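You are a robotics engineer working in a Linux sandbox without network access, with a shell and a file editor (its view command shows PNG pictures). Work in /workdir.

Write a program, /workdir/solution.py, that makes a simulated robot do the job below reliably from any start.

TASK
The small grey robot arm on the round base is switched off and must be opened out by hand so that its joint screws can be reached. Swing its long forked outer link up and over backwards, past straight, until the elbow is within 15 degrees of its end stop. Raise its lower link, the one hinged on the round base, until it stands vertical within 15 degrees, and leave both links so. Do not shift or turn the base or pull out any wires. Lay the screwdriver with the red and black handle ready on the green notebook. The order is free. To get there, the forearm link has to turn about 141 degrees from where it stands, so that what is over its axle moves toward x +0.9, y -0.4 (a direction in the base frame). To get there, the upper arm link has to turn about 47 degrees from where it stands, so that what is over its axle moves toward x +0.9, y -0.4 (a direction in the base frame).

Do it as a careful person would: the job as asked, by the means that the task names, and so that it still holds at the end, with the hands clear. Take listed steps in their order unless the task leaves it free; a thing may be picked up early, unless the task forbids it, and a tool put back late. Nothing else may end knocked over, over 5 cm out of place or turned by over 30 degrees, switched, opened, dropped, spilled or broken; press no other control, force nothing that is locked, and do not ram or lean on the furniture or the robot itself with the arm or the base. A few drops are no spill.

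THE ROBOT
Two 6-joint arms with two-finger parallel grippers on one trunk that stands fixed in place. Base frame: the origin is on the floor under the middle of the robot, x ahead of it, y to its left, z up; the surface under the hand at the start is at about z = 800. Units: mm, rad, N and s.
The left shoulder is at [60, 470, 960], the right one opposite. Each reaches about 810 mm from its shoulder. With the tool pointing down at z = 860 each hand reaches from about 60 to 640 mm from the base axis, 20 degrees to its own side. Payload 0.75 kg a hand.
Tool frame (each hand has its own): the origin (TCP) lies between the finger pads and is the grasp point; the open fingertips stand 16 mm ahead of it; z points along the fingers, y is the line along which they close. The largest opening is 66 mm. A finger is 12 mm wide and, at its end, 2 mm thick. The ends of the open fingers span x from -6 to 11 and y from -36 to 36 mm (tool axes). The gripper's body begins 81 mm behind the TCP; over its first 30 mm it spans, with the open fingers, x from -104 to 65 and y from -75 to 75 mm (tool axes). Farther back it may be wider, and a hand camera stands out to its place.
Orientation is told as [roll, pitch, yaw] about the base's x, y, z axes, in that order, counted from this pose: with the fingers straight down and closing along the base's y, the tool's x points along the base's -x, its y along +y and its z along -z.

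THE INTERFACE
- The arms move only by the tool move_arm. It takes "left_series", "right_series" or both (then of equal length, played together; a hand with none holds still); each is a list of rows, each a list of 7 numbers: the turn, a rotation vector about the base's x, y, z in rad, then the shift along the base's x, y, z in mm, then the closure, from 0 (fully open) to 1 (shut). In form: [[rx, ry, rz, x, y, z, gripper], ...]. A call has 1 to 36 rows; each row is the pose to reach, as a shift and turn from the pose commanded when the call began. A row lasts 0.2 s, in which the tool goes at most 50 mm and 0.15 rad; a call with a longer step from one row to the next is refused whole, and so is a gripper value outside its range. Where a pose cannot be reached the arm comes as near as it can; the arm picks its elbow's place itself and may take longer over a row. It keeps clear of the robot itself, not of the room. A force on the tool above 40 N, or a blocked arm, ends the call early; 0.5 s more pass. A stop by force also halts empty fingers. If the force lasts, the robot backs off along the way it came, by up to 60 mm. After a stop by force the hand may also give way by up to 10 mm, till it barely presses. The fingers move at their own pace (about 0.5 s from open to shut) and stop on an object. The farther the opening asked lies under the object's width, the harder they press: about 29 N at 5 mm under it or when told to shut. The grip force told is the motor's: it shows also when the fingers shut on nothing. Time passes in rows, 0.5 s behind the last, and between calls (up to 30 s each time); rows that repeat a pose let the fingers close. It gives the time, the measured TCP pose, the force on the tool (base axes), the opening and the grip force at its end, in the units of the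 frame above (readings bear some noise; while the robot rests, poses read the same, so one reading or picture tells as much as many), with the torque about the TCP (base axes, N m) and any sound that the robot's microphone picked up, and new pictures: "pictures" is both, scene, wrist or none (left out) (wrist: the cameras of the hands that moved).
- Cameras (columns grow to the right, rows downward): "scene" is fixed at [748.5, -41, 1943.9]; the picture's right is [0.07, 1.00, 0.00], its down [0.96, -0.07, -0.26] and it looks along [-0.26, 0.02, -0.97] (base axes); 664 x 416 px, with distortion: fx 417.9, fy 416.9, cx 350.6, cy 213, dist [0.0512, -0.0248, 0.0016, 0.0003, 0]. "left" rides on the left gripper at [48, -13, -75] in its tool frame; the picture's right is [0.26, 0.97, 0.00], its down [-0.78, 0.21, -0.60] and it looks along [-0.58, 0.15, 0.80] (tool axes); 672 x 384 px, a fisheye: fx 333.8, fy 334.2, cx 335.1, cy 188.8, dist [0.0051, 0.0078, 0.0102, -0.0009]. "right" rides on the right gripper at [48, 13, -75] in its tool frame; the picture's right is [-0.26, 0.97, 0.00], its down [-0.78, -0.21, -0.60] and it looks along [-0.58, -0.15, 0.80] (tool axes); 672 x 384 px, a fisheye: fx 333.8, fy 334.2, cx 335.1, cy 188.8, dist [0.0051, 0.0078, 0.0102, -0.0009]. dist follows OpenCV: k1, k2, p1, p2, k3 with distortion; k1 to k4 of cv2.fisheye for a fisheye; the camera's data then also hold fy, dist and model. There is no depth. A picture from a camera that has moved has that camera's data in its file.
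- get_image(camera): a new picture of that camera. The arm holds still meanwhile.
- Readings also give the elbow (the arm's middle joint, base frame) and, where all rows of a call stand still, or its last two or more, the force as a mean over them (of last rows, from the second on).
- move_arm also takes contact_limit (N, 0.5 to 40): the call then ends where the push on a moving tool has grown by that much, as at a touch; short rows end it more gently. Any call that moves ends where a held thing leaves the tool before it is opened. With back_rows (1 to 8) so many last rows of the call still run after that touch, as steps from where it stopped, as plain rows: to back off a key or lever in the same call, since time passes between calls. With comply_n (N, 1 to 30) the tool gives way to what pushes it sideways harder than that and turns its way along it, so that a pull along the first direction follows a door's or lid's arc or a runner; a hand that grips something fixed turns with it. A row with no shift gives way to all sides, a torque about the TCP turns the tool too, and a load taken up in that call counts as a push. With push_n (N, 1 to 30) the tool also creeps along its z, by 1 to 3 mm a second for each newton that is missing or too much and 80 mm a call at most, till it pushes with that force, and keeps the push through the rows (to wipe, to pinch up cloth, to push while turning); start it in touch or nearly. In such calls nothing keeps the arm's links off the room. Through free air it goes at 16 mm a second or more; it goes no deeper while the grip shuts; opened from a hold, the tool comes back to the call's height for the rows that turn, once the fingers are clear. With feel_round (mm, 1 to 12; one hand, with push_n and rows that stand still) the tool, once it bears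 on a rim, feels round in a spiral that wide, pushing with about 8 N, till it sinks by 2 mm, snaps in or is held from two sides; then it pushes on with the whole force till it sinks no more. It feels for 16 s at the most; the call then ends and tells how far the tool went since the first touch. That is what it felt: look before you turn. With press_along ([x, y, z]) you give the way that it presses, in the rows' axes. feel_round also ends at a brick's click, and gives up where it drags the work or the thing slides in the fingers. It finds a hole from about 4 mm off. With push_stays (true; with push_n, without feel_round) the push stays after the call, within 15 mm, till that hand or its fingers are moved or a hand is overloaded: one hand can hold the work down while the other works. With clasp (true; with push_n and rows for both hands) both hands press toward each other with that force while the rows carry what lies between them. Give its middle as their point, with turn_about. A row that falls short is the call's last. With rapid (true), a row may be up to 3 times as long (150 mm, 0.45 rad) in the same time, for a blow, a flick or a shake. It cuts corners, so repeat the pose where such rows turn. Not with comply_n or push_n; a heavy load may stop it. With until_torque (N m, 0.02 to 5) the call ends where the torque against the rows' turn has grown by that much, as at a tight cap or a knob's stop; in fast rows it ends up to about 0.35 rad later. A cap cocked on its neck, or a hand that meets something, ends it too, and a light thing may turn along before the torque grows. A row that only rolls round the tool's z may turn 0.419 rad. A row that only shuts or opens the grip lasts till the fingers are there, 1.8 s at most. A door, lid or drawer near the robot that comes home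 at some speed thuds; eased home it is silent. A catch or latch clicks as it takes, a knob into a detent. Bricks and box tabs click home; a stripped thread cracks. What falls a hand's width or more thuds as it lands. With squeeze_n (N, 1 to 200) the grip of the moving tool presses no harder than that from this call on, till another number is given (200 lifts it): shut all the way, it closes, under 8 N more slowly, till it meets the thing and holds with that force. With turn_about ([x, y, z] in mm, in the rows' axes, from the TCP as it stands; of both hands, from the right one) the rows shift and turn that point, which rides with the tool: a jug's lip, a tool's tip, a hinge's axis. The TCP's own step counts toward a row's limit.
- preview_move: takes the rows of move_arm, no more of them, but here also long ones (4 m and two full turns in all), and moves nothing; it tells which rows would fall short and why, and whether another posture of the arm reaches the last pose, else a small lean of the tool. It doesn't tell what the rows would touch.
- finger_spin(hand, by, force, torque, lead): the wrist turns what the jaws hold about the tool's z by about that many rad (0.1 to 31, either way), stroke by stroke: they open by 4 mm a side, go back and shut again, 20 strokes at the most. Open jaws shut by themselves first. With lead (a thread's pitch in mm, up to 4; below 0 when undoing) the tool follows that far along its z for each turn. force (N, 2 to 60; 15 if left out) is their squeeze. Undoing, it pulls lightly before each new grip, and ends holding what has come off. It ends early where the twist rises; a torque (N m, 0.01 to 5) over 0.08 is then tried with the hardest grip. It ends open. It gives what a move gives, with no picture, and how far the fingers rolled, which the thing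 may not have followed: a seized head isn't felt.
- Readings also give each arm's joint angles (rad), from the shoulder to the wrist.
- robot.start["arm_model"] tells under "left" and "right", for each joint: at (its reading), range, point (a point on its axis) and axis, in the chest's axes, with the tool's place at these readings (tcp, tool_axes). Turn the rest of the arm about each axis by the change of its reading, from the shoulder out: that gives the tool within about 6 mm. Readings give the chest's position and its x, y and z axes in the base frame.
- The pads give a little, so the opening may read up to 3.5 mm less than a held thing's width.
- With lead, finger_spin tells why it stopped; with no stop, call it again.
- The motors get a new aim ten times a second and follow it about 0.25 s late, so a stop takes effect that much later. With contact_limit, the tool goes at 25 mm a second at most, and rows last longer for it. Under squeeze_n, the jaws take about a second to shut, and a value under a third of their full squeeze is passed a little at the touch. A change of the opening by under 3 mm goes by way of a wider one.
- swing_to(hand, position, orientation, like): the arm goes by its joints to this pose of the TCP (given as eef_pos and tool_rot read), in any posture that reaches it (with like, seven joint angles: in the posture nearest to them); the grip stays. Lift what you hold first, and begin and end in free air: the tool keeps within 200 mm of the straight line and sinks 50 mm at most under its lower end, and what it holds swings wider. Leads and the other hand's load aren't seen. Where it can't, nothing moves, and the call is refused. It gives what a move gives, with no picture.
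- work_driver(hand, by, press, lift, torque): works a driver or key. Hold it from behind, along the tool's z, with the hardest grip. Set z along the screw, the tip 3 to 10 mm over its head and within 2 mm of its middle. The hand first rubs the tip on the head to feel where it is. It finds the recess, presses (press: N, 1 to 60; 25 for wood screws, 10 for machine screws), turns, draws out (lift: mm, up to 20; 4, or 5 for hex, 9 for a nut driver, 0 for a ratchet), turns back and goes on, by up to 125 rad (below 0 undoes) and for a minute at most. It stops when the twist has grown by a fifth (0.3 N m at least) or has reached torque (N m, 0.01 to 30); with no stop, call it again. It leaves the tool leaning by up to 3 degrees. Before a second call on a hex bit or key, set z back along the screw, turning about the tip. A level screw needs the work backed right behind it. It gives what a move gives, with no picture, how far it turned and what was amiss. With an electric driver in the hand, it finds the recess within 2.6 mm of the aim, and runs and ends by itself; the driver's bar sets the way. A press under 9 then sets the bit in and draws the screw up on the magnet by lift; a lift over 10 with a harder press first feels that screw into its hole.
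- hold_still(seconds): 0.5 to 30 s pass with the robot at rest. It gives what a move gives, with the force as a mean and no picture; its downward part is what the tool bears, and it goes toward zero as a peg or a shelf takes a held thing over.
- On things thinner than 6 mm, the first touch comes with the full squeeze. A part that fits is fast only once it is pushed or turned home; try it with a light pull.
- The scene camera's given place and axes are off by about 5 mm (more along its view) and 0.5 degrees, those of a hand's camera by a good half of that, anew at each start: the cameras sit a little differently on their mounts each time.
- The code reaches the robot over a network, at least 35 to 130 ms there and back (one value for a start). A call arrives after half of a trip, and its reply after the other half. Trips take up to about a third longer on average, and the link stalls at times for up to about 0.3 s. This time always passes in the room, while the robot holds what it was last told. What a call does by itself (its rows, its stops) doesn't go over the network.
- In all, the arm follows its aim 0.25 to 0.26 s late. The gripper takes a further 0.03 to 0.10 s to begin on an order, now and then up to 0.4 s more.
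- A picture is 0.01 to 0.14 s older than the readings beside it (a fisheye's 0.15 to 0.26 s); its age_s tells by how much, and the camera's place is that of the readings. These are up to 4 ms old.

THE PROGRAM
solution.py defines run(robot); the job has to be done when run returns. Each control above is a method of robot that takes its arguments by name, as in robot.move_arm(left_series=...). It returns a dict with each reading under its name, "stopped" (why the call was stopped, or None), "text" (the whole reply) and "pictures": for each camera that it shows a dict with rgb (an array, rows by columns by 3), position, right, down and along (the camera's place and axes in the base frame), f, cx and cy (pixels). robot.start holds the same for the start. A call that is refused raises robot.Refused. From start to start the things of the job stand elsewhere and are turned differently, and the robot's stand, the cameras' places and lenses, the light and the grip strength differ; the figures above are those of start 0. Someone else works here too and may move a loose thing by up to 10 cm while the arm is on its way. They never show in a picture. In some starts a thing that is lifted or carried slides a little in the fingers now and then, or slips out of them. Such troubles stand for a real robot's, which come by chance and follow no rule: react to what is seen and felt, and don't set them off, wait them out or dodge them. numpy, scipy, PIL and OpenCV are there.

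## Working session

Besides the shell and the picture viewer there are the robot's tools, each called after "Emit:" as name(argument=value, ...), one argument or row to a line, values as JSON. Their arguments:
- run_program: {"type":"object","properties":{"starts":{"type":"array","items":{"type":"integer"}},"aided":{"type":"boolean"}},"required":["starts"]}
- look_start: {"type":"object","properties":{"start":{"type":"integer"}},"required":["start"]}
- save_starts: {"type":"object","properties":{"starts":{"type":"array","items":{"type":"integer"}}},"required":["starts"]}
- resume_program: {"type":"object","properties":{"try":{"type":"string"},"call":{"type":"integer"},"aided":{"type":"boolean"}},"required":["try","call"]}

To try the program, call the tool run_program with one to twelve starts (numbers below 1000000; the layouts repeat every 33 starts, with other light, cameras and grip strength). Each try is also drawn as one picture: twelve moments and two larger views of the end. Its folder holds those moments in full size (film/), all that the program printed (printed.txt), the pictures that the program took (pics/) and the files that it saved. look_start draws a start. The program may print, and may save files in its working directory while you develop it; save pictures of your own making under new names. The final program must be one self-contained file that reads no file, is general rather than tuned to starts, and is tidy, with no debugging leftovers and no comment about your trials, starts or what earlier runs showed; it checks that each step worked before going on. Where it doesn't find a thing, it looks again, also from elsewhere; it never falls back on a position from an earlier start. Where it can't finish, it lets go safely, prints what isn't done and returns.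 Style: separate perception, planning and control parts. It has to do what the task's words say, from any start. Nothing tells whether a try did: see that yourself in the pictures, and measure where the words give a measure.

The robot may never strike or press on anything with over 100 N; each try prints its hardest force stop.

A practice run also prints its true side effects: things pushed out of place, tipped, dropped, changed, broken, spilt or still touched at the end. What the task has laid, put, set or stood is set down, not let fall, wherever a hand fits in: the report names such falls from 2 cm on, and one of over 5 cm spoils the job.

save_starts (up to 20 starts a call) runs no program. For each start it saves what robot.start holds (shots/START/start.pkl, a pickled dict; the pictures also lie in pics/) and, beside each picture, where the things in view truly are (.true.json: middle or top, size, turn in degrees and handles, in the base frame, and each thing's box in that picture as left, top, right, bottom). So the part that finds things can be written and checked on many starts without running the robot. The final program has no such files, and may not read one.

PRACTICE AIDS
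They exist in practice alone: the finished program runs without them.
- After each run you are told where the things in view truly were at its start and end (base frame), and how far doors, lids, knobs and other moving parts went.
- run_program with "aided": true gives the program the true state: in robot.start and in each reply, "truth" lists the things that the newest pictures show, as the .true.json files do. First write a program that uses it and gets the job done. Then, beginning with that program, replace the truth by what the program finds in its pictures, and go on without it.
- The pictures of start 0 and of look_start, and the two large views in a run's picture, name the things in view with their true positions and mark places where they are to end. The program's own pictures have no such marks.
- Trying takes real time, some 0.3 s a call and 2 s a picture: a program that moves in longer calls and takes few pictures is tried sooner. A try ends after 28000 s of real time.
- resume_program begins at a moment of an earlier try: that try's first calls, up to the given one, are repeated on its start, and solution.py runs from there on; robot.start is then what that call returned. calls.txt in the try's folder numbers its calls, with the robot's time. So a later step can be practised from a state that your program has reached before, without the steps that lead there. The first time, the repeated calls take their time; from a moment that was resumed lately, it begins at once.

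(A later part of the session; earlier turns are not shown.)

Emit:
run_program(
  starts=[0,1,6,29],
  aided=true,
)

```text
start 0: the program ran to its end; ended at 230 s after 226 calls; force stops 0; side effects: none; picture: runs/012_start0/film.png
truly, at the start (base frame, mm): forearm link middle [696.0, -251.0, 938.0], turned to 39.0 degrees (shut 0.0, open 180.0); upper arm link middle [742.0, -276.0, 903.0], turned to 42.8 degrees (shut 15.0, open 165.0); cross screwdriver middle [368.0, -179.0, 815.0], turned 134.0 degrees; notebook middle [356.0, 222.0, 806.0], turned -10.0 degrees; square usb plug middle [515.0, -282.0, 806.0], turned -90.0 degrees
truly, at the end (base frame, mm): forearm link middle [782.0, -292.0, 990.0], turned to 180.0 degrees (shut 0.0, open 180.0); upper arm link middle [777.0, -292.0, 920.0], turned to 88.5 degrees (shut 15.0, open 165.0); cross screwdriver middle [355.0, 226.0, 828.0], turned 81.0 degrees; notebook middle [356.0, 222.0, 806.0], turned -10.0 degrees; hex key middle [530.0, -495.0, 802.0], turned -80.0 degrees
truly, parts that move: forearm link turns from 0 (shut) to 180 (open) degrees: 39 at the start, 39 to 180 on the way, 180 at the end; upper arm link turns from 15 (shut) to 165 (open) degrees: 42.8 at the start, 42.8 to 88.5 on the way, 88.5 at the end; board socket slides from 0 (shut) to 0 (open) mm: -0 at the start, -0 to -0 on the way, -0 at the end; arm turntable turns from 0 (shut) to 180 (open) degrees: 150 at the start, 148.7 to 150.8 on the way, 150.8 at the end; reset button slides from 0 (shut) to 1 (open) mm: -0 at the start, -0 to -0 on the way, -0 at the end; right arrow key slides from 0 (shut) to 2 (open) mm: -0 at the start, -0 to -0 on the way, -0 at the end; end key slides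 from 0 (shut) to 2 (open) mm: -0 at the start, -0 to -0 on the way, -0 at the end; down arrow key slides from 0 (shut) to 2 (open) mm: -0 at the start, -0 to -0 on the way, -0 at the end
Done: opening out the small arm
Done: laying the screwdriver on the notebook

start 1: the program ran to its end; ended at 237 s after 221 calls; force stops 0; side effects: none; picture: runs/012_start1/film.png
truly, at the start (base frame, mm): forearm link middle [696.0, -251.0, 938.0], turned to 39.0 degrees (shut 0.0, open 180.0); upper arm link middle [742.0, -276.0, 903.0], turned to 42.8 degrees (shut 15.0, open 165.0); cross screwdriver middle [314.0, -188.0, 815.0], turned 18.0 degrees; notebook middle [373.0, 126.0, 806.0], turned -14.0 degrees; square usb plug middle [515.0, -282.0, 806.0], turned -90.0 degrees; usb stick middle [552.0, 394.0, 804.0], turned -110.0 degrees
truly, at the end (base frame, mm): forearm link middle [785.0, -292.0, 990.0], turned to 180.0 degrees (shut 0.0, open 180.0); upper arm link middle [778.0, -292.0, 920.0], turned to 89.5 degrees (shut 15.0, open 165.0); cross screwdriver middle [380.0, 128.0, 828.0], turned 74.0 degrees; notebook middle [373.0, 126.0, 806.0], turned -14.0 degrees; hex key middle [530.0, -495.0, 802.0], turned -80.0 degrees; usb stick middle [552.0, 394.0, 804.0], turned -110.0 degrees
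truly, parts that move: forearm link turns from 0 (shut) to 180 (open) degrees: 39 at the start, 39 to 180 on the way, 180 at the end; upper arm link turns from 15 (shut) to 165 (open) degrees: 42.8 at the start, 42.8 to 89.5 on the way, 89.5 at the end; board socket slides from 0 (shut) to 0 (open) mm: -0 at the start, -0 to -0 on the way, -0 at the end; arm turntable turns from 0 (shut) to 180 (open) degrees: 150 at the start, 147.8 to 153.3 on the way, 153.3 at the end; reset button slides from 0 (shut) to 1 (open) mm: -0 at the start, -0 to -0 on the way, -0 at the end; right arrow key slides from 0 (shut) to 2 (open) mm: -0 at the start, -0 to -0 on the way, -0 at the end; end key slides from 0 (shut) to 2 (open) mm: -0 at the start, -0 to -0 on the way, -0 at the end; down arrow key slides from 0 (shut) to 2 (open) mm: -0 at the start, -0 to -0 on the way, -0 at the end
Trouble: stopped in row 2 (right hand): the held thing left the tool; the commanded pose is now the measured one
Done: opening out the small arm
Done: laying the screwdriver on the notebook

start 6: the program ran to its end; ended at 192 s after 192 calls; force stops 0; side effects: none; picture: runs/012_start6/film.png
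truly, at the start (base frame, mm): forearm link middle [696.0, -251.0, 938.0], turned to 39.0 degrees (shut 0.0, open 180.0); upper arm link middle [742.0, -276.0, 903.0], turned to 42.8 degrees (shut 15.0, open 165.0); cross screwdriver middle [280.0, -210.0, 815.0], turned -106.0 degrees; notebook middle [355.0, 147.0, 806.0], turned 146.0 degrees; square usb plug middle [515.0, -282.0, 806.0], turned -90.0 degrees; usb stick middle [552.0, 394.0, 804.0], turned -110.0 degrees; hex key middle [530.0, -495.0, 802.0], turned -80.0 degrees
truly, at the end (base frame, mm): forearm link middle [785.0, -293.0, 990.0], turned to 180.0 degrees (shut 0.0, open 180.0); upper arm link middle [778.0, -292.0, 920.0], turned to 89.7 degrees (shut 15.0, open 165.0); cross screwdriver middle [358.0, 152.0, 828.0], turned 56.0 degrees; notebook middle [355.0, 147.0, 806.0], turned 146.0 degrees; hex key middle [530.0, -495.0, 802.0], turned -80.0 degrees; usb stick middle [552.0, 394.0, 804.0], turned -110.0 degrees
truly, parts that move: forearm link turns from 0 (shut) to 180 (open) degrees: 39 at the start, 39 to 180 on the way, 180 at the end; upper arm link turns from 15 (shut) to 165 (open) degrees: 42.8 at the start, 42.8 to 89.7 on the way, 89.7 at the end; board socket slides from 0 (shut) to 0 (open) mm: -0 at the start, -0 to -0 on the way, -0 at the end; arm turntable turns from 0 (shut) to 180 (open) degrees: 150 at the start, 148.9 to 151 on the way, 151 at the end; reset button slides from 0 (shut) to 1 (open) mm: -0 at the start, -0 to -0 on the way, -0 at the end; right arrow key slides from 0 (shut) to 2 (open) mm: -0 at the start, -0 to -0 on the way, -0 at the end; end key slides from 0 (shut) to 2 (open) mm: -0 at the start, -0 to -0 on the way, -0 at the end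; down arrow key slides from 0 (shut) to 2 (open) mm: -0 at the start, -0 to -0 on the way, -0 at the end
Done: opening out the small arm
Done: laying the screwdriver on the notebook

start 29: the program ran to its end; ended at 231 s after 224 calls; force stops 0; side effects: none; picture: runs/012_start29/film.png
truly, at the start (base frame, mm): forearm link middle [696.0, -251.0, 938.0], turned to 39.0 degrees (shut 0.0, open 180.0); upper arm link middle [742.0, -276.0, 903.0], turned to 42.8 degrees (shut 15.0, open 165.0); cross screwdriver middle [303.0, -141.0, 815.0], turned -33.0 degrees; notebook middle [397.0, 206.0, 806.0], turned -157.0 degrees; square usb plug middle [515.0, -282.0, 806.0], turned -90.0 degrees; usb stick middle [552.0, 394.0, 804.0], turned -110.0 degrees
truly, at the end (base frame, mm): forearm link middle [790.0, -295.0, 989.0], turned to 180.0 degrees (shut 0.0, open 180.0); upper arm link middle [781.0, -293.0, 920.0], turned to 92.5 degrees (shut 15.0, open 165.0); cross screwdriver middle [400.0, 207.0, 828.0], turned -68.0 degrees; notebook middle [397.0, 206.0, 806.0], turned -157.0 degrees; hex key middle [530.0, -495.0, 802.0], turned -80.0 degrees
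truly, parts that move: forearm link turns from 0 (shut) to 180 (open) degrees: 39 at the start, 39 to 180 on the way, 180 at the end; upper arm link turns from 15 (shut) to 165 (open) degrees: 42.8 at the start, 42.8 to 92.5 on the way, 92.5 at the end; board socket slides from 0 (shut) to 0 (open) mm: -0 at the start, -0 to -0 on the way, -0 at the end; reset button slides from 0 (shut) to 1 (open) mm: -0 at the start, -0 to -0 on the way, -0 at the end; arm turntable turns from 0 (shut) to 180 (open) degrees: 150 at the start, 149.2 to 152.7 on the way, 152.7 at the end; right arrow key slides from 0 (shut) to 2 (open) mm: -0 at the start, -0 to -0 on the way, -0 at the end; end key slides from 0 (shut) to 2 (open) mm: -0 at the start, -0 to -0 on the way, -0 at the end; down arrow key slides from 0 (shut) to 2 (open) mm: -0 at the start, -0 to -0 on the way, -0 at the end
Trouble: stopped in row 2 (left hand): the held thing left the tool; the commanded pose is now the measured one
Done: opening out the small arm
Done: laying the screwdriver on the notebook
```

```bash
cd /workdir/runs; sed -n '/find_book/,$p' 012_start1/out.txt | cut -c1-170; echo; sed -n '/find_book/,$p' 012_start29/out.txt | cut -c1-170; grep -h parts 012_*/out.txt | sed 's/.*arm \(right\|scene\) \([0-9.]*\).*parts/\1 \2/' | paste - - - 
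```

```text
151 find_book 0.90
151 book scene 0.76 fresh [381.1 124.2  76.3] dq [] | [373, 126, 806] -14.0 0
151 find_driver 0.84
151 driver scene 0.69 fresh [ 313.7 -192.2   16.6  815.5    1. ] dq [] | [314, -188, 815] 18.0 0
151 choose_grasp ('right', [0.41, 0.0, -0.91], '', 1.0)
154 find_book 0.89
154 book scene 0.73 kept 0 [379.5 125.4  76.2] dq [] | [373, 126, 806] -14.0 0
156 find_book 0.85
156 book right 0.78 kept 4 [382.6 129.6  76.3] dq [-0.4  0.1 -0.   0.9 -2.1 -2.9] | [373, 126, 806] -14.0 0
160 find_driver 0.91
160 driver right 0.64 kept 2 [ 319.7 -186.2   17.2  815.7    1.9] dq [-0.4  0.2 -0.1  1.  -2.1 -2.9] | [314, -188, 815] 18.0 0
163 find_driver 0.88
163 driver right 0.57 kept 0 [ 320.4 -186.3   17.2  815.8    2.1] dq [-0.4  0.2 -0.1  0.9 -2.1 -2.9] | [314, -188, 815] 18.0 0
168 grip ('right', 1.0, 31.6, array([ 273.3, -201.2,  822.7]), '[314, -188, 815] 17.0 4 [798, 833]')
168 choose_way (array([373.,  85.,  76., 828.]), 14)
169   carry 31.6 [ 272.2 -202.2  858.2] [313, -189, 852] 16.0 4 [835, 869]
170   carry 31.6 [ 280.1 -181.   850. ] [319, -164, 843] 21.0 4 [826, 860]
171   carry 31.6 [ 286.8 -158.4  852.5] [324, -138, 846] 26.0 4 [829, 863]
172   carry 31.6 [ 293.6 -139.6  854.4] [329, -115, 848] 30.0 4 [831, 865]
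173   carry 32.5 [ 302.5 -114.2  855.1] [331, -90, 816] 36.0 12 [797, 835]
174 !! stopped in row 2 (right hand): the held thing left the tool; the commanded pose is now the measured one []
174 PRINT Trouble: stopped in row 2 (right hand): the held thing left the tool; the commanded pose is now the measured one
175 grip ('right', 0.0, 65.9, array([310.6, -93. , 854.9]), '[334, -91, 815] 34.0 22 [794, 836]')
182 find_book 0.89
182 book scene 0.75 kept 0 [383.3 129.4  76.4] dq [] | [373, 126, 806] -14.0 0
182 find_driver 0.82
182 driver scene 0.66 fresh [337.2 -89.3  34.4 815.5   0.8] dq [] | [334, -91, 815] 34.0 22
182 choose_grasp ('right', [0.41, 0.0, -0.91], '', 1.0)
185 find_book 0.90
185 book scene 0.72 kept 0 [382.4 129.8  76.2] dq [] | [373, 126, 806] -14.0 0
187 find_book 0.87
187 book right 0.78 kept 2 [381.4 130.   76.2] dq [-0.3  0.1 -0.   0.9 -2.2 -2.8] | [373, 126, 806] -14.0 0
190 find_driver 0.90
190 driver right 0.63 kept 2 [338.1 -88.3  35.5 815.8   2.6] dq [-0.3  0.1 -0.   0.9 -2.2 -2.8] | [334, -91, 815] 34.0 22
193 find_driver 0.90
193 driver right 0.60 kept 0 [337.9 -88.4  35.4 816.2   3.1] dq [-0.3  0.1 -0.   0.9 -2.2 -2.8] | [334, -91, 815] 34.0 22
199 grip ('right', 1.0, 32.8, array([ 298.3, -115.3,  825. ]), '[334, -90, 815] 33.0 24 [794, 837]')
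199 choose_way (array([371.,  85.,  76., 828.]), 10)
200   carry 32.8 [ 300.1 -115.8  855.5] [335, -91, 846] 33.0 24 [825, 867]
201   carry 32.8 [306.2 -95.6 849.5] [339, -67, 840] 38.0 23 [818, 862]
202   carry 32.8 [314.3 -72.3 853.1] [345, -40, 844] 42.0 24 [823, 865]
203   carry 32.8 [322.1 -48.9 855.4] [350, -14, 846] 47.0 24 [825, 868]
204   carry 32.8 [329.6 -29.3 853. ] [354, 9, 844] 51.0 24 [823, 866]
205   carry 32.8 [336.5  -5.8 854.1] [358, 34, 846] 56.0 24 [825, 867]
206   carry 31.9 [344.9  15.8 852.4] [362, 58, 843] 61.0 17 [822, 864]
207   carry 31.9 [354.5  36.2 852.1] [369, 80, 843] 65.0 17 [823, 864]
208   carry 31.9 [361.7  59.9 854.9] [372, 105, 845] 70.0 17 [824, 866]
210 find_book 0.67
210 book scene 0.54 kept 0 [380.8 130.9  75.4] dq [] | [373, 126, 806] -14.0 0
213 grip ('right', 0.0, 65.9, array([370.6,  82.2, 837.1]), '[380, 128, 828] 74.0 22 [807, 849]')
220 find_book 0.76
220 book scene 0.75 kept 1 [381.8 130.3  76.3] dq [] | [373, 126, 806] -14.0 0
220 find_driver 0.91
220 driver scene 0.46 fresh [387.  129.8  71.2 828.5   1. ] dq [] | [380, 128, 828] 74.0 22
221 arm scene 0.56 kept 1 [ 766.6 -281.4  -24.2   90.2  179.3] dq [] | 89.5 180.0 - - parts 0.60(1.0) 0.48(1.0) 0.54(0.8)
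221 PRINT Done: opening out the small arm
221 PRINT Done: laying the screwdriver on the notebook

150 find_book 0.92
150 book scene 0.86 fresh [394.  194.9 113.1] dq [] | [397, 206, 806] -157.0 0
150 find_driver 0.85
150 driver scene 0.63 fresh [ 299.9 -150.4  -32.2  815.5    0.9] dq [] | [303, -141, 815] -33.0 0
150 choose_grasp ('left', [0.41, 0.0, -0.91], '', 1.0)
152 find_book 0.92
152 book scene 0.86 kept 0 [393.  195.6 113.1] dq [] | [397, 206, 806] -157.0 0
154 find_book 0.83
154 book left 0.71 kept 1 [394.1 197.6 112.7] dq [0.3 0.1 0.  2.  0.6 0.2] | [397, 206, 806] -157.0 0
158 find_driver 0.88
158 driver left 0.65 kept 3 [ 297.3 -146.1  -33.9  815.4    2.5] dq [-0.5 -0.  -0.   2.   1.1 -0.2] | [303, -141, 815] -33.0 0
161 find_driver 0.90
161 driver left 0.59 kept 0 [ 296.6 -146.   -34.1  815.5    3. ] dq [-0.5  0.  -0.   2.   1.1 -0.4] | [303, -141, 815] -33.0 0
167 grip ('left', 1.0, 31.9, array([ 254.5, -117.7,  821.3]), '[303, -141, 815] -34.0 1 [800, 831]')
167 choose_way (array([377., 244., 293., 828.]), 17)
169   carry 31.9 [ 255.  -116.4  852.2] [303, -140, 846] -34.0 1 [829, 863]
170   carry 31.9 [263.5 -98.8 861.8] [311, -124, 857] -36.0 2 [838, 875]
171   carry 31.9 [269.7 -73.6 857.7] [316, -100, 852] -38.0 1 [835, 869]
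172   carry 31.3 [277.3 -49.1 857.3] [322, -77, 852] -40.0 6 [834, 870]
173   carry 31.3 [285.  -26.4 856.8] [329, -55, 851] -42.0 6 [833, 869]
174   carry 32.1 [293.2  -4.2 858.9] [337, -35, 817] -44.0 5 [796, 838]
175 !! stopped in row 2 (left hand): the held thing left the tool; the commanded pose is now the measured one []
175 PRINT Trouble: stopped in row 2 (left hand): the held thing left the tool; the commanded pose is now the measured one
176 grip ('left', 0.0, 65.9, array([296.8,  11.6, 861.2]), '[338, -33, 815] -43.0 0 [800, 831]')
183 find_book 0.93
183 book scene 0.87 kept 0 [394.3 200.6 112.8] dq [] | [397, 206, 806] -157.0 0
183 find_driver 0.86
183 driver scene 0.68 fresh [333.8 -37.  -42.2 815.5   0.9] dq [] | [338, -33, 815] -43.0 0
183 choose_grasp ('left', [0.0, 0.0, -1.0], '', 0.0)
185 find_book 0.92
185 book scene 0.86 kept 0 [394.1 200.7 112.8] dq [] | [397, 206, 806] -157.0 0
187 find_book 0.84
187 book left 0.70 kept 0 [394.8 201.7 112.8] dq [-0.5 -0.  -0.   2.1  1.2 -0.4] | [397, 206, 806] -157.0 0
191 find_driver 0.86
191 driver left 0.60 kept 1 [333.6 -37.7 -43.4 815.2   2. ] dq [-0.5 -0.   0.   2.1  1.2 -0.2] | [338, -33, 815] -43.0 0
194 find_driver 0.88
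194 driver left 0.61 kept 0 [333.6 -37.9 -43.3 815.3   2.8] dq [-0.5 -0.   0.   2.1  1.1 -0.3] | [338, -33, 815] -43.0 0
200 grip ('left', 1.0, 31.7, array([300.2,  -5.2, 818.4]), '[338, -33, 815] -44.0 3 [799, 832]')
200 choose_way (array([377., 244., 293., 828.]), 12)
202   carry 31.3 [300.2  -5.7 852.8] [338, -34, 849] -44.0 6 [829, 868]
203   carry 31.3 [306.9  16.  852.7] [344, -13, 849] -46.0 6 [830, 868]
204   carry 31.3 [313.   40.9 851.9] [348, 11, 848] -49.0 6 [829, 868]
205   carry 31.3 [321.4  62.6 853.6] [356, 31, 850] -51.0 6 [830, 869]
206   carry 31.3 [329.1  85.6 853.2] [362, 54, 849] -53.0 6 [830, 869]
207   carry 31.3 [334.2 107.  852.8] [365, 74, 849] -55.0 6 [829, 868]
208   carry 31.3 [341.7 130.8 853. ] [371, 96, 849] -57.0 6 [829, 868]
209   carry 31.3 [349.1 153.8 852.9] [377, 118, 849] -59.0 6 [829, 868]
210   carry 31.3 [354.9 175.5 852.9] [382, 139, 849] -61.0 6 [830, 868]
211   carry 31.3 [363.7 198.4 853.1] [389, 162, 848] -64.0 6 [829, 868]
212   carry 31.3 [370.5 222.1 852.5] [394, 185, 848] -66.0 6 [828, 868]
214 find_book 0.61
214 book scene 0.68 kept 0 [394.3 200.8 112.9] dq [] | [397, 206, 806] -157.0 0
217 grip ('left', 0.0, 66.0, array([376. , 243.4, 832.1]), '[400, 207, 828] -68.0 0 [813, 844]')
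223 find_book 0.80
223 book scene 0.83 kept 0 [394.5 201.  112.8] dq [] | [397, 206, 806] -157.0 0
223 find_driver 0.89
223 driver scene 0.61 fresh [395.6 203.8 -68.3 828.5   0.9] dq [] | [400, 207, 828] -68.0 0
224 arm scene 0.62 kept 1 [ 760.1 -286.1  -24.3   93.6  179.6] dq [] | 92.5 180.0 - - parts 0.68(1.0) 0.32(1.0) 0.66(0.7)
224 PRINT Done: opening out the small arm
224 PRINT Done: laying the screwdriver on the notebook
scene 0.56 0.53(1.0) 0.43(1.0) 0.66(1.0)	right 0.59 0.61(0.7) 0.58(0.9) 0.59(1.0)	right 0.60 0.63(0.9) 0.61(1.0) 0.58(1.0)
right 0.59 0.73(0.6) 0.49(0.6) 0.57(1.0)	right 0.64 0.72(1.0) 0.58(1.0) 0.62(1.0)	right 0.63 0.65(1.0) 0.59(1.0) 0.64(1.0)
right 0.64 0.87(0.4) 0.47(0.4) 0.60(0.8)	right 0.64 0.79(0.7) 0.53(0.9) 0.62(0.7)	right 0.66 0.81(0.2) 0.46(0.4) 0.67(0.7)
scene 0.62 0.60(1.0) 0.39(1.0) 0.68(1.0)	scene 0.56 0.56(1.0) 0.47(1.0) 0.64(1.0)	right 0.53 0.53(0.8) 0.48(1.0) 0.56(1.0)
right 0.56 0.61(0.9) 0.56(1.0) 0.53(1.0)	right 0.56 0.70(0.8) 0.45(0.6) 0.53(1.0)	right 0.60 0.67(1.0) 0.49(1.0) 0.60(1.0)
right 0.60 0.61(1.0) 0.52(1.0) 0.65(1.0)	right 0.58 0.81(0.4) 0.47(0.5) 0.53(0.9)	right 0.62 0.76(0.7) 0.56(0.8) 0.58(0.7)
right 0.63 0.81(0.2) 0.28(0.3) 0.69(0.7)	scene 0.56 0.60(1.0) 0.48(1.0) 0.54(0.8)	scene 0.57 0.66(1.0) 0.41(1.0) 0.61(1.0)
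right 0.65 0.64(0.7) 0.64(0.8) 0.65(1.0)	right 0.60 0.65(0.8) 0.57(1.0) 0.60(1.0)	right 0.63 0.76(0.5) 0.51(0.6) 0.64(1.0)
right 0.68 0.75(1.0) 0.60(1.0) 0.68(1.0)	right 0.65 0.66(1.0) 0.56(1.0) 0.70(1.0)	right 0.66 0.86(0.4) 0.50(0.4) 0.64(0.8)
right 0.67 0.80(0.7) 0.57(0.9) 0.65(0.7)	right 0.68 0.83(0.2) 0.36(0.3) 0.72(0.6)	scene 0.62 0.68(1.0) 0.32(1.0) 0.66(0.7)
scene 0.55 0.64(1.0) 0.39(1.0) 0.58(1.0)	right 0.62 0.60(0.9) 0.58(1.0) 0.66(0.9)	right 0.60 0.63(0.8) 0.59(1.0) 0.58(1.0)
right 0.62 0.73(0.7) 0.50(0.6) 0.61(1.0)	right 0.66 0.72(1.0) 0.58(1.0) 0.65(1.0)	right 0.64 0.66(1.0) 0.58(1.0) 0.66(1.0)
right 0.65 0.85(0.5) 0.49(0.5) 0.65(0.9)	right 0.67 0.80(0.7) 0.56(0.9) 0.65(0.7)	right 0.68 0.83(0.2) 0.41(0.4) 0.72(0.7)
scene 0.66 0.68(1.0) 0.32(1.0) 0.71(1.0)		
```

View /workdir/runs/012_start1/film.png

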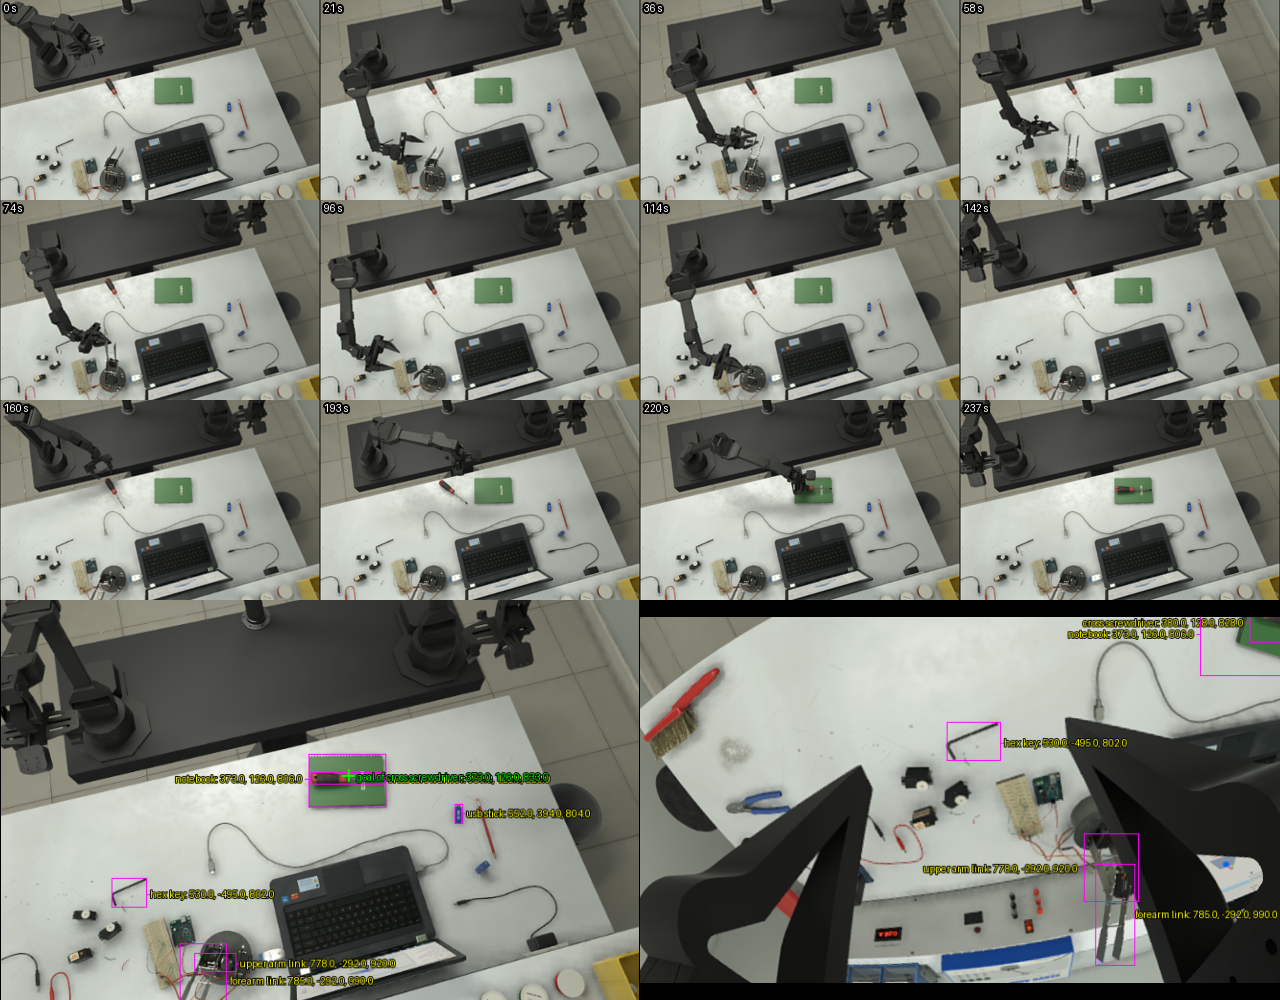

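Emit:
run_program(
  starts=[102,103,104,106,107,108,109,110,111,113,114,116],
  aided=true,
)

```text
start 102: the program ran to its end; ended at 200 s after 196 calls; force stops 0; side effects: none; picture: runs/013_start102/film.png
truly, at the start (base frame, mm): forearm link middle [696.0, -251.0, 938.0], turned to 39.0 degrees (shut 0.0, open 180.0); upper arm link middle [742.0, -276.0, 903.0], turned to 42.8 degrees (shut 15.0, open 165.0); cross screwdriver middle [370.0, -260.0, 815.0], turned -95.0 degrees; notebook middle [292.0, 85.0, 806.0], turned 5.0 degrees; square usb plug middle [515.0, -282.0, 806.0], turned -90.0 degrees; hex key middle [530.0, -495.0, 802.0], turned -80.0 degrees; usb stick middle [552.0, 394.0, 804.0], turned -110.0 degrees
truly, at the end (base frame, mm): forearm link middle [783.0, -292.0, 990.0], turned to 180.0 degrees (shut 0.0, open 180.0); upper arm link middle [777.0, -292.0, 920.0], turned to 88.9 degrees (shut 15.0, open 165.0); cross screwdriver middle [295.0, 87.0, 828.0], turned 95.0 degrees; notebook middle [292.0, 85.0, 806.0], turned 5.0 degrees; hex key middle [530.0, -495.0, 802.0], turned -80.0 degrees; usb stick middle [552.0, 394.0, 804.0], turned -110.0 degrees
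truly, parts that move: forearm link turns from 0 (shut) to 180 (open) degrees: 39 at the start, 39 to 180 on the way, 180 at the end; upper arm link turns from 15 (shut) to 165 (open) degrees: 42.8 at the start, 42.8 to 88.9 on the way, 88.9 at the end; arm turntable turns from 0 (shut) to 180 (open) degrees: 150 at the start, 149.5 to 150.9 on the way, 150.9 at the end; board socket slides from 0 (shut) to 0 (open) mm: -0 at the start, -0 to -0 on the way, -0 at the end; reset button slides from 0 (shut) to 1 (open) mm: -0 at the start, -0 to -0 on the way, -0 at the end; right arrow key slides from 0 (shut) to 2 (open) mm: -0 at the start, -0 to -0 on the way, -0 at the end; end key slides from 0 (shut) to 2 (open) mm: -0 at the start, -0 to -0 on the way, -0 at the end; down arrow key slides from 0 (shut) to 2 (open) mm: -0 at the start, -0 to -0 on the way, -0 at the end
Done: opening out the small arm
Done: laying the screwdriver on the notebook

start 103: the program ran to its end; ended at 229 s after 206 calls; force stops 0; side effects: none; picture: runs/013_start103/film.png
truly, at the start (base frame, mm): forearm link middle [696.0, -301.0, 938.0], turned to 39.0 degrees (shut 0.0, open 180.0); upper arm link middle [742.0, -326.0, 903.0], turned to 42.8 degrees (shut 15.0, open 165.0); cross screwdriver middle [279.0, -213.0, 815.0], turned -115.0 degrees; notebook middle [316.0, 71.0, 806.0], turned -99.0 degrees; square usb plug middle [515.0, -332.0, 806.0], turned -90.0 degrees
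truly, at the end (base frame, mm): forearm link middle [786.0, -343.0, 990.0], turned to 180.0 degrees (shut 0.0, open 180.0); upper arm link middle [779.0, -343.0, 920.0], turned to 90.5 degrees (shut 15.0, open 165.0); cross screwdriver middle [322.0, 74.0, 828.0], turned 7.0 degrees; notebook middle [316.0, 71.0, 806.0], turned -99.0 degrees; hex key middle [530.0, -545.0, 802.0], turned -80.0 degrees
truly, parts that move: forearm link turns from 0 (shut) to 180 (open) degrees: 39 at the start, 39 to 180 on the way, 180 at the end; upper arm link turns from 15 (shut) to 165 (open) degrees: 42.8 at the start, 42.8 to 90.5 on the way, 90.5 at the end; board socket slides from 0 (shut) to 0 (open) mm: -0 at the start, -0 to -0 on the way, -0 at the end; arm turntable turns from 0 (shut) to 180 (open) degrees: 150 at the start, 148.9 to 151.3 on the way, 151.3 at the end; reset button slides from 0 (shut) to 1 (open) mm: -0 at the start, -0 to -0 on the way, -0 at the end; right arrow key slides from 0 (shut) to 2 (open) mm: -0 at the start, -0 to -0 on the way, -0 at the end; end key slides from 0 (shut) to 2 (open) mm: -0 at the start, -0 to -0 on the way, -0 at the end; down arrow key slides from 0 (shut) to 2 (open) mm: -0 at the start, -0 to -0 on the way, -0 at the end
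Trouble: the screwdriver is no longer in view
Done: opening out the small arm
Done: laying the screwdriver on the notebook

start 104: the program ran to its end; ended at 235 s after 224 calls; force stops 0; side effects: none; picture: runs/013_start104/film.png
truly, at the start (base frame, mm): forearm link middle [696.0, -251.0, 938.0], turned to 39.0 degrees (shut 0.0, open 180.0); upper arm link middle [742.0, -276.0, 903.0], turned to 42.8 degrees (shut 15.0, open 165.0); cross screwdriver middle [302.0, -163.0, 815.0], turned 136.0 degrees; notebook middle [332.0, 191.0, 806.0], turned 10.0 degrees; square usb plug middle [515.0, -282.0, 806.0], turned -90.0 degrees; usb stick middle [552.0, 394.0, 804.0], turned -110.0 degrees
truly, at the end (base frame, mm): forearm link middle [784.0, -290.0, 990.0], turned to 180.0 degrees (shut 0.0, open 180.0); upper arm link middle [778.0, -291.0, 920.0], turned to 88.8 degrees (shut 15.0, open 165.0); cross screwdriver middle [335.0, 197.0, 828.0], turned 99.0 degrees; notebook middle [332.0, 191.0, 806.0], turned 10.0 degrees; hex key middle [530.0, -495.0, 802.0], turned -80.0 degrees
truly, parts that move: forearm link turns from 0 (shut) to 180 (open) degrees: 39 at the start, 39 to 180 on the way, 180 at the end; upper arm link turns from 15 (shut) to 165 (open) degrees: 42.8 at the start, 42.8 to 88.8 on the way, 88.8 at the end; arm turntable turns from 0 (shut) to 180 (open) degrees: 150 at the start, 148.7 to 155.9 on the way, 155.9 at the end; board socket slides from 0 (shut) to 0 (open) mm: -0 at the start, -0 to -0 on the way, -0 at the end; reset button slides from 0 (shut) to 1 (open) mm: -0 at the start, -0 to -0 on the way, -0 at the end; right arrow key slides from 0 (shut) to 2 (open) mm: -0 at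 the start, -0 to -0 on the way, -0 at the end; end key slides from 0 (shut) to 2 (open) mm: -0 at the start, -0 to -0 on the way, -0 at the end; down arrow key slides from 0 (shut) to 2 (open) mm: -0 at the start, -0 to -0 on the way, -0 at the end
Done: opening out the small arm
Done: laying the screwdriver on the notebook

start 106: the program ran to its end; ended at 257 s after 237 calls; force stops 0; side effects: none; picture: runs/013_start106/film.png
truly, at the start (base frame, mm): forearm link middle [696.0, -201.0, 938.0], turned to 39.0 degrees (shut 0.0, open 180.0); upper arm link middle [742.0, -226.0, 903.0], turned to 42.8 degrees (shut 15.0, open 165.0); cross screwdriver middle [348.0, -114.0, 815.0], turned 122.0 degrees; notebook middle [370.0, 219.0, 806.0], turned 128.0 degrees; usb stick middle [552.0, 444.0, 804.0], turned -110.0 degrees; square usb plug middle [515.0, -232.0, 806.0], turned -90.0 degrees
truly, at the end (base frame, mm): forearm link middle [782.0, -241.0, 990.0], turned to 180.0 degrees (shut 0.0, open 180.0); upper arm link middle [777.0, -241.0, 920.0], turned to 87.9 degrees (shut 15.0, open 165.0); cross screwdriver middle [366.0, 228.0, 828.0], turned 40.0 degrees; notebook middle [370.0, 219.0, 806.0], turned 128.0 degrees; hex key middle [530.0, -445.0, 802.0], turned -80.0 degrees; spare servo middle [565.0, -555.0, 821.0], turned -105.0 degrees; usb stick middle [552.0, 444.0, 804.0], turned -110.0 degrees
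truly, parts that move: forearm link turns from 0 (shut) to 180 (open) degrees: 39 at the start, 39 to 180 on the way, 180 at the end; upper arm link turns from 15 (shut) to 165 (open) degrees: 42.8 at the start, 42.8 to 87.9 on the way, 87.9 at the end; board socket slides from 0 (shut) to 0 (open) mm: -0 at the start, -0 to -0 on the way, -0 at the end; reset button slides from 0 (shut) to 1 (open) mm: -0 at the start, -0 to -0 on the way, -0 at the end; arm turntable turns from 0 (shut) to 180 (open) degrees: 150 at the start, 148.3 to 153.1 on the way, 153.1 at the end; right arrow key slides from 0 (shut) to 2 (open) mm: -0 at the start, -0 to -0 on the way, -0 at the end; end key slides from 0 (shut) to 2 (open) mm: -0 at the start, -0 to -0 on the way, -0 at the end; down arrow key slides from 0 (shut) to 2 (open) mm: -0 at the start, -0 to -0 on the way, -0 at the end
Trouble: the screwdriver lies elsewhere now
Done: opening out the small arm
Done: laying the screwdriver on the notebook

start 107: the program ran to its end; ended at 221 s after 195 calls; force stops 0; side effects: none; picture: runs/013_start107/film.png
truly, at the start (base frame, mm): forearm link middle [696.0, -251.0, 938.0], turned to 39.0 degrees (shut 0.0, open 180.0); upper arm link middle [742.0, -276.0, 903.0], turned to 42.8 degrees (shut 15.0, open 165.0); cross screwdriver middle [379.0, -213.0, 815.0], turned 149.0 degrees; notebook middle [347.0, 137.0, 806.0], turned 112.0 degrees; square usb plug middle [515.0, -282.0, 806.0], turned -90.0 degrees; usb stick middle [552.0, 394.0, 804.0], turned -110.0 degrees
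truly, at the end (base frame, mm): forearm link middle [784.0, -293.0, 990.0], turned to 180.0 degrees (shut 0.0, open 180.0); upper arm link middle [778.0, -293.0, 920.0], turned to 89.4 degrees (shut 15.0, open 165.0); cross screwdriver middle [347.0, 139.0, 828.0], turned 37.0 degrees; notebook middle [347.0, 137.0, 806.0], turned 112.0 degrees; hex key middle [530.0, -495.0, 802.0], turned -80.0 degrees; usb stick middle [552.0, 394.0, 804.0], turned -110.0 degrees
truly, parts that move: forearm link turns from 0 (shut) to 180 (open) degrees: 39 at the start, 39 to 180 on the way, 180 at the end; upper arm link turns from 15 (shut) to 165 (open) degrees: 42.8 at the start, 42.8 to 89.4 on the way, 89.4 at the end; board socket slides from 0 (shut) to 0 (open) mm: -0 at the start, -0 to -0 on the way, -0 at the end; arm turntable turns from 0 (shut) to 180 (open) degrees: 150 at the start, 149.5 to 150.8 on the way, 150.8 at the end; reset button slides from 0 (shut) to 1 (open) mm: -0 at the start, -0 to -0 on the way, -0 at the end; right arrow key slides from 0 (shut) to 2 (open) mm: -0 at the start, -0 to -0 on the way, -0 at the end; end key slides from 0 (shut) to 2 (open) mm: -0 at the start, -0 to -0 on the way, -0 at the end; down arrow key slides from 0 (shut) to 2 (open) mm: -0 at the start, -0 to -0 on the way, -0 at the end
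Done: opening out the small arm
Done: laying the screwdriver on the notebook

start 108: the program ran to its end; ended at 230 s after 224 calls; force stops 0; side effects: none; picture: runs/013_start108/film.png
truly, at the start (base frame, mm): forearm link middle [696.0, -251.0, 938.0], turned to 39.0 degrees (shut 0.0, open 180.0); upper arm link middle [742.0, -276.0, 903.0], turned to 42.8 degrees (shut 15.0, open 165.0); cross screwdriver middle [380.0, -186.0, 815.0], turned -94.0 degrees; notebook middle [419.0, 138.0, 806.0], turned 179.0 degrees; square usb plug middle [515.0, -282.0, 806.0], turned -90.0 degrees; usb stick middle [552.0, 394.0, 804.0], turned -110.0 degrees; hex key middle [530.0, -495.0, 802.0], turned -80.0 degrees
truly, at the end (base frame, mm): forearm link middle [781.0, -292.0, 990.0], turned to 180.0 degrees (shut 0.0, open 180.0); upper arm link middle [777.0, -292.0, 920.0], turned to 88.3 degrees (shut 15.0, open 165.0); cross screwdriver middle [417.0, 142.0, 828.0], turned -93.0 degrees; notebook middle [419.0, 138.0, 806.0], turned 179.0 degrees; hex key middle [530.0, -495.0, 802.0], turned -80.0 degrees
truly, parts that move: forearm link turns from 0 (shut) to 180 (open) degrees: 39 at the start, 39 to 180 on the way, 180 at the end; upper arm link turns from 15 (shut) to 165 (open) degrees: 42.8 at the start, 42.8 to 88.3 on the way, 88.3 at the end; arm turntable turns from 0 (shut) to 180 (open) degrees: 150 at the start, 148.3 to 150.2 on the way, 149.3 at the end; board socket slides from 0 (shut) to 0 (open) mm: -0 at the start, -0 to -0 on the way, -0 at the end; reset button slides from 0 (shut) to 1 (open) mm: -0 at the start, -0 to -0 on the way, -0 at the end; right arrow key slides from 0 (shut) to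 2 (open) mm: -0 at the start, -0 to -0 on the way, -0 at the end; end key slides from 0 (shut) to 2 (open) mm: -0 at the start, -0 to -0 on the way, -0 at the end; down arrow key slides from 0 (shut) to 2 (open) mm: -0 at the start, -0 to -0 on the way, -0 at the end
Done: opening out the small arm
Done: laying the screwdriver on the notebook

start 109: the program ran to its end; ended at 232 s after 218 calls; force stops 0; side effects: none; picture: runs/013_start109/film.png
truly, at the start (base frame, mm): forearm link middle [696.0, -251.0, 938.0], turned to 39.0 degrees (shut 0.0, open 180.0); upper arm link middle [742.0, -276.0, 903.0], turned to 42.8 degrees (shut 15.0, open 165.0); cross screwdriver middle [355.0, -102.0, 815.0], turned -170.0 degrees; notebook middle [321.0, 64.0, 806.0], turned 97.0 degrees; square usb plug middle [515.0, -282.0, 806.0], turned -90.0 degrees; hex key middle [530.0, -495.0, 802.0], turned -80.0 degrees; usb stick middle [552.0, 394.0, 804.0], turned -110.0 degrees
truly, at the end (base frame, mm): forearm link middle [783.0, -292.0, 990.0], turned to 180.0 degrees (shut 0.0, open 180.0); upper arm link middle [777.0, -292.0, 920.0], turned to 88.7 degrees (shut 15.0, open 165.0); cross screwdriver middle [319.0, 68.0, 828.0], turned 6.0 degrees; notebook middle [321.0, 64.0, 806.0], turned 97.0 degrees; hex key middle [530.0, -495.0, 802.0], turned -80.0 degrees; usb stick middle [552.0, 394.0, 804.0], turned -110.0 degrees
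truly, parts that move: forearm link turns from 0 (shut) to 180 (open) degrees: 39 at the start, 39 to 180 on the way, 180 at the end; upper arm link turns from 15 (shut) to 165 (open) degrees: 42.8 at the start, 42.8 to 88.7 on the way, 88.7 at the end; board socket slides from 0 (shut) to 0 (open) mm: -0 at the start, -0 to -0 on the way, -0 at the end; arm turntable turns from 0 (shut) to 180 (open) degrees: 150 at the start, 148.6 to 150.8 on the way, 150.8 at the end; reset button slides from 0 (shut) to 1 (open) mm: -0 at the start, -0 to -0 on the way, -0 at the end; right arrow key slides from 0 (shut) to 2 (open) mm: -0 at the start, -0 to -0 on the way, -0 at the end; end key slides from 0 (shut) to 2 (open) mm: -0 at the start, -0 to -0 on the way, -0 at the end; down arrow key slides from 0 (shut) to 2 (open) mm: -0 at the start, -0 to -0 on the way, -0 at the end
Trouble: the screwdriver slipped out
Done: opening out the small arm
Done: laying the screwdriver on the notebook

start 110: the program ran to its end; ended at 236 s after 214 calls; force stops 0; side effects: none; picture: runs/013_start110/film.png
truly, at the start (base frame, mm): forearm link middle [696.0, -251.0, 938.0], turned to 39.0 degrees (shut 0.0, open 180.0); upper arm link middle [742.0, -276.0, 903.0], turned to 42.8 degrees (shut 15.0, open 165.0); cross screwdriver middle [345.0, -216.0, 815.0], turned 91.0 degrees; notebook middle [382.0, 102.0, 806.0], turned -79.0 degrees; square usb plug middle [515.0, -282.0, 806.0], turned -90.0 degrees; usb stick middle [552.0, 394.0, 804.0], turned -110.0 degrees
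truly, at the end (base frame, mm): forearm link middle [783.0, -290.0, 990.0], turned to 180.0 degrees (shut 0.0, open 180.0); upper arm link middle [778.0, -291.0, 920.0], turned to 88.6 degrees (shut 15.0, open 165.0); cross screwdriver middle [386.0, 98.0, 828.0], turned 10.0 degrees; notebook middle [382.0, 102.0, 806.0], turned -79.0 degrees; hex key middle [530.0, -495.0, 802.0], turned -80.0 degrees; usb stick middle [552.0, 394.0, 804.0], turned -110.0 degrees
truly, parts that move: forearm link turns from 0 (shut) to 180 (open) degrees: 39 at the start, 39 to 180 on the way, 180 at the end; upper arm link turns from 15 (shut) to 165 (open) degrees: 42.8 at the start, 42.8 to 88.6 on the way, 88.6 at the end; board socket slides from 0 (shut) to 0 (open) mm: -0 at the start, -0 to -0 on the way, -0 at the end; arm turntable turns from 0 (shut) to 180 (open) degrees: 150 at the start, 149.3 to 155.9 on the way, 155.9 at the end; reset button slides from 0 (shut) to 1 (open) mm: -0 at the start, -0 to -0 on the way, -0 at the end; right arrow key slides from 0 (shut) to 2 (open) mm: -0 at the start, -0 to -0 on the way, -0 at the end; end key slides from 0 (shut) to 2 (open) mm: -0 at the start, -0 to -0 on the way, -0 at the end; down arrow key slides from 0 (shut) to 2 (open) mm: -0 at the start, -0 to -0 on the way, -0 at the end
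Trouble: the screwdriver lies elsewhere now
Done: opening out the small arm
Done: laying the screwdriver on the notebook

start 111: the program ran to its end; ended at 194 s after 191 calls; force stops 0; side effects: none; picture: runs/013_start111/film.png
truly, at the start (base frame, mm): forearm link middle [696.0, -301.0, 938.0], turned to 39.0 degrees (shut 0.0, open 180.0); upper arm link middle [742.0, -326.0, 903.0], turned to 42.8 degrees (shut 15.0, open 165.0); cross screwdriver middle [312.0, -231.0, 815.0], turned -133.0 degrees; notebook middle [348.0, 122.0, 806.0], turned 151.0 degrees; square usb plug middle [515.0, -332.0, 806.0], turned -90.0 degrees
truly, at the end (base frame, mm): forearm link middle [783.0, -342.0, 990.0], turned to 180.0 degrees (shut 0.0, open 180.0); upper arm link middle [777.0, -342.0, 920.0], turned to 88.8 degrees (shut 15.0, open 165.0); cross screwdriver middle [350.0, 130.0, 828.0], turned 77.0 degrees; notebook middle [348.0, 122.0, 806.0], turned 151.0 degrees; hex key middle [530.0, -545.0, 802.0], turned -80.0 degrees; square usb plug middle [515.0, -332.0, 806.0], turned -90.0 degrees
truly, parts that move: forearm link turns from 0 (shut) to 180 (open) degrees: 39 at the start, 39 to 180 on the way, 180 at the end; upper arm link turns from 15 (shut) to 165 (open) degrees: 42.8 at the start, 42.8 to 88.8 on the way, 88.8 at the end; arm turntable turns from 0 (shut) to 180 (open) degrees: 150 at the start, 149 to 150.4 on the way, 150.4 at the end; board socket slides from 0 (shut) to 0 (open) mm: -0 at the start, -0 to -0 on the way, -0 at the end; reset button slides from 0 (shut) to 1 (open) mm: -0 at the start, -0 to -0 on the way, -0 at the end; right arrow key slides from 0 (shut) to 2 (open) mm: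 -0 at the start, -0 to -0 on the way, -0 at the end; end key slides from 0 (shut) to 2 (open) mm: -0 at the start, -0 to -0 on the way, -0 at the end; down arrow key slides from 0 (shut) to 2 (open) mm: -0 at the start, -0 to -0 on the way, -0 at the end
Done: opening out the small arm
Done: laying the screwdriver on the notebook

start 113: the program ran to its end; ended at 288 s after 245 calls; force stops 0; side effects: none; picture: runs/013_start113/film.png
truly, at the start (base frame, mm): forearm link middle [696.0, -251.0, 938.0], turned to 39.0 degrees (shut 0.0, open 180.0); upper arm link middle [742.0, -276.0, 903.0], turned to 42.8 degrees (shut 15.0, open 165.0); cross screwdriver middle [302.0, -233.0, 815.0], turned -114.0 degrees; notebook middle [335.0, 198.0, 806.0], turned 35.0 degrees; square usb plug middle [515.0, -282.0, 806.0], turned -90.0 degrees; usb stick middle [552.0, 394.0, 804.0], turned -110.0 degrees
truly, at the end (base frame, mm): forearm link middle [780.0, -290.0, 990.0], turned to 180.0 degrees (shut 0.0, open 180.0); upper arm link middle [776.0, -291.0, 920.0], turned to 87.6 degrees (shut 15.0, open 165.0); cross screwdriver middle [341.0, 196.0, 828.0], turned -56.0 degrees; notebook middle [335.0, 198.0, 806.0], turned 35.0 degrees; hex key middle [530.0, -495.0, 802.0], turned -80.0 degrees
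truly, parts that move: forearm link turns from 0 (shut) to 180 (open) degrees: 39 at the start, 39 to 180 on the way, 180 at the end; upper arm link turns from 15 (shut) to 165 (open) degrees: 42.8 at the start, 42.8 to 87.6 on the way, 87.6 at the end; arm turntable turns from 0 (shut) to 180 (open) degrees: 150 at the start, 149.4 to 152.7 on the way, 152.7 at the end; board socket slides from 0 (shut) to 0 (open) mm: -0 at the start, -0 to -0 on the way, -0 at the end; reset button slides from 0 (shut) to 1 (open) mm: -0 at the start, -0 to -0 on the way, -0 at the end; right arrow key slides from 0 (shut) to 2 (open) mm: -0 at the start, -0 to -0 on the way, -0 at the end; end key slides from 0 (shut) to 2 (open) mm: -0 at the start, -0 to -0 on the way, -0 at the end; down arrow key slides from 0 (shut) to 2 (open) mm: -0 at the start, -0 to -0 on the way, -0 at the end
Trouble: the screwdriver lies elsewhere now
Done: opening out the small arm
Done: laying the screwdriver on the notebook

start 114: the program ran to its end; ended at 222 s after 220 calls; force stops 0; side effects: none; picture: runs/013_start114/film.png
truly, at the start (base frame, mm): forearm link middle [696.0, -251.0, 938.0], turned to 39.0 degrees (shut 0.0, open 180.0); upper arm link middle [742.0, -276.0, 903.0], turned to 42.8 degrees (shut 15.0, open 165.0); cross screwdriver middle [372.0, -134.0, 815.0], turned 13.0 degrees; notebook middle [368.0, 179.0, 806.0], turned 25.0 degrees; square usb plug middle [515.0, -282.0, 806.0], turned -90.0 degrees; usb stick middle [552.0, 394.0, 804.0], turned -110.0 degrees
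truly, at the end (base frame, mm): forearm link middle [783.0, -292.0, 990.0], turned to 180.0 degrees (shut 0.0, open 180.0); upper arm link middle [778.0, -292.0, 920.0], turned to 89.2 degrees (shut 15.0, open 165.0); cross screwdriver middle [371.0, 182.0, 828.0], turned -65.0 degrees; notebook middle [368.0, 179.0, 806.0], turned 25.0 degrees; hex key middle [530.0, -495.0, 802.0], turned -80.0 degrees
truly, parts that move: forearm link turns from 0 (shut) to 180 (open) degrees: 39 at the start, 39 to 180 on the way, 180 at the end; upper arm link turns from 15 (shut) to 165 (open) degrees: 42.8 at the start, 42.8 to 89.2 on the way, 89.2 at the end; board socket slides from 0 (shut) to 0 (open) mm: -0 at the start, -0 to -0 on the way, -0 at the end; arm turntable turns from 0 (shut) to 180 (open) degrees: 150 at the start, 149 to 151.1 on the way, 151.1 at the end; reset button slides from 0 (shut) to 1 (open) mm: -0 at the start, -0 to -0 on the way, -0 at the end; right arrow key slides from 0 (shut) to 2 (open) mm: -0 at the start, -0 to -0 on the way, -0 at the end; end key slides from 0 (shut) to 2 (open) mm: -0 at the start, -0 to -0 on the way, -0 at the end; down arrow key slides from 0 (shut) to 2 (open) mm: -0 at the start, -0 to -0 on the way, -0 at the end
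Trouble: the screwdriver slipped out
Done: opening out the small arm
Done: laying the screwdriver on the notebook

start 116: the program ran to its end; ended at 249 s after 219 calls; force stops 0; side effects: none; picture: runs/013_start116/film.png
truly, at the start (base frame, mm): forearm link middle [696.0, -201.0, 938.0], turned to 39.0 degrees (shut 0.0, open 180.0); upper arm link middle [742.0, -226.0, 903.0], turned to 42.8 degrees (shut 15.0, open 165.0); cross screwdriver middle [367.0, -198.0, 815.0], turned -111.0 degrees; notebook middle [346.0, 237.0, 806.0], turned -119.0 degrees; square usb plug middle [515.0, -232.0, 806.0], turned -90.0 degrees; usb stick middle [552.0, 444.0, 804.0], turned -110.0 degrees
truly, at the end (base frame, mm): forearm link middle [784.0, -243.0, 990.0], turned to 180.0 degrees (shut 0.0, open 180.0); upper arm link middle [778.0, -242.0, 920.0], turned to 89.4 degrees (shut 15.0, open 165.0); cross screwdriver middle [345.0, 235.0, 828.0], turned -30.0 degrees; notebook middle [346.0, 237.0, 806.0], turned -119.0 degrees; hex key middle [530.0, -445.0, 802.0], turned -80.0 degrees; spare servo middle [565.0, -555.0, 821.0], turned -105.0 degrees; usb stick middle [552.0, 444.0, 804.0], turned -110.0 degrees
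truly, parts that move: forearm link turns from 0 (shut) to 180 (open) degrees: 39 at the start, 39 to 180 on the way, 180 at the end; upper arm link turns from 15 (shut) to 165 (open) degrees: 42.8 at the start, 42.8 to 89.4 on the way, 89.4 at the end; board socket slides from 0 (shut) to 0 (open) mm: -0 at the start, -0 to -0 on the way, -0 at the end; arm turntable turns from 0 (shut) to 180 (open) degrees: 150 at the start, 149.3 to 151.6 on the way, 151.6 at the end; reset button slides from 0 (shut) to 1 (open) mm: -0 at the start, -0 to -0 on the way, -0 at the end; right arrow key slides from 0 (shut) to 2 (open) mm: -0 at the start, -0 to -0 on the way, -0 at the end; end key slides from 0 (shut) to 2 (open) mm: -0 at the start, -0 to -0 on the way, -0 at the end; down arrow key slides from 0 (shut) to 2 (open) mm: -0 at the start, -0 to -0 on the way, -0 at the end
Done: opening out the small arm
Done: laying the screwdriver on the notebook
```

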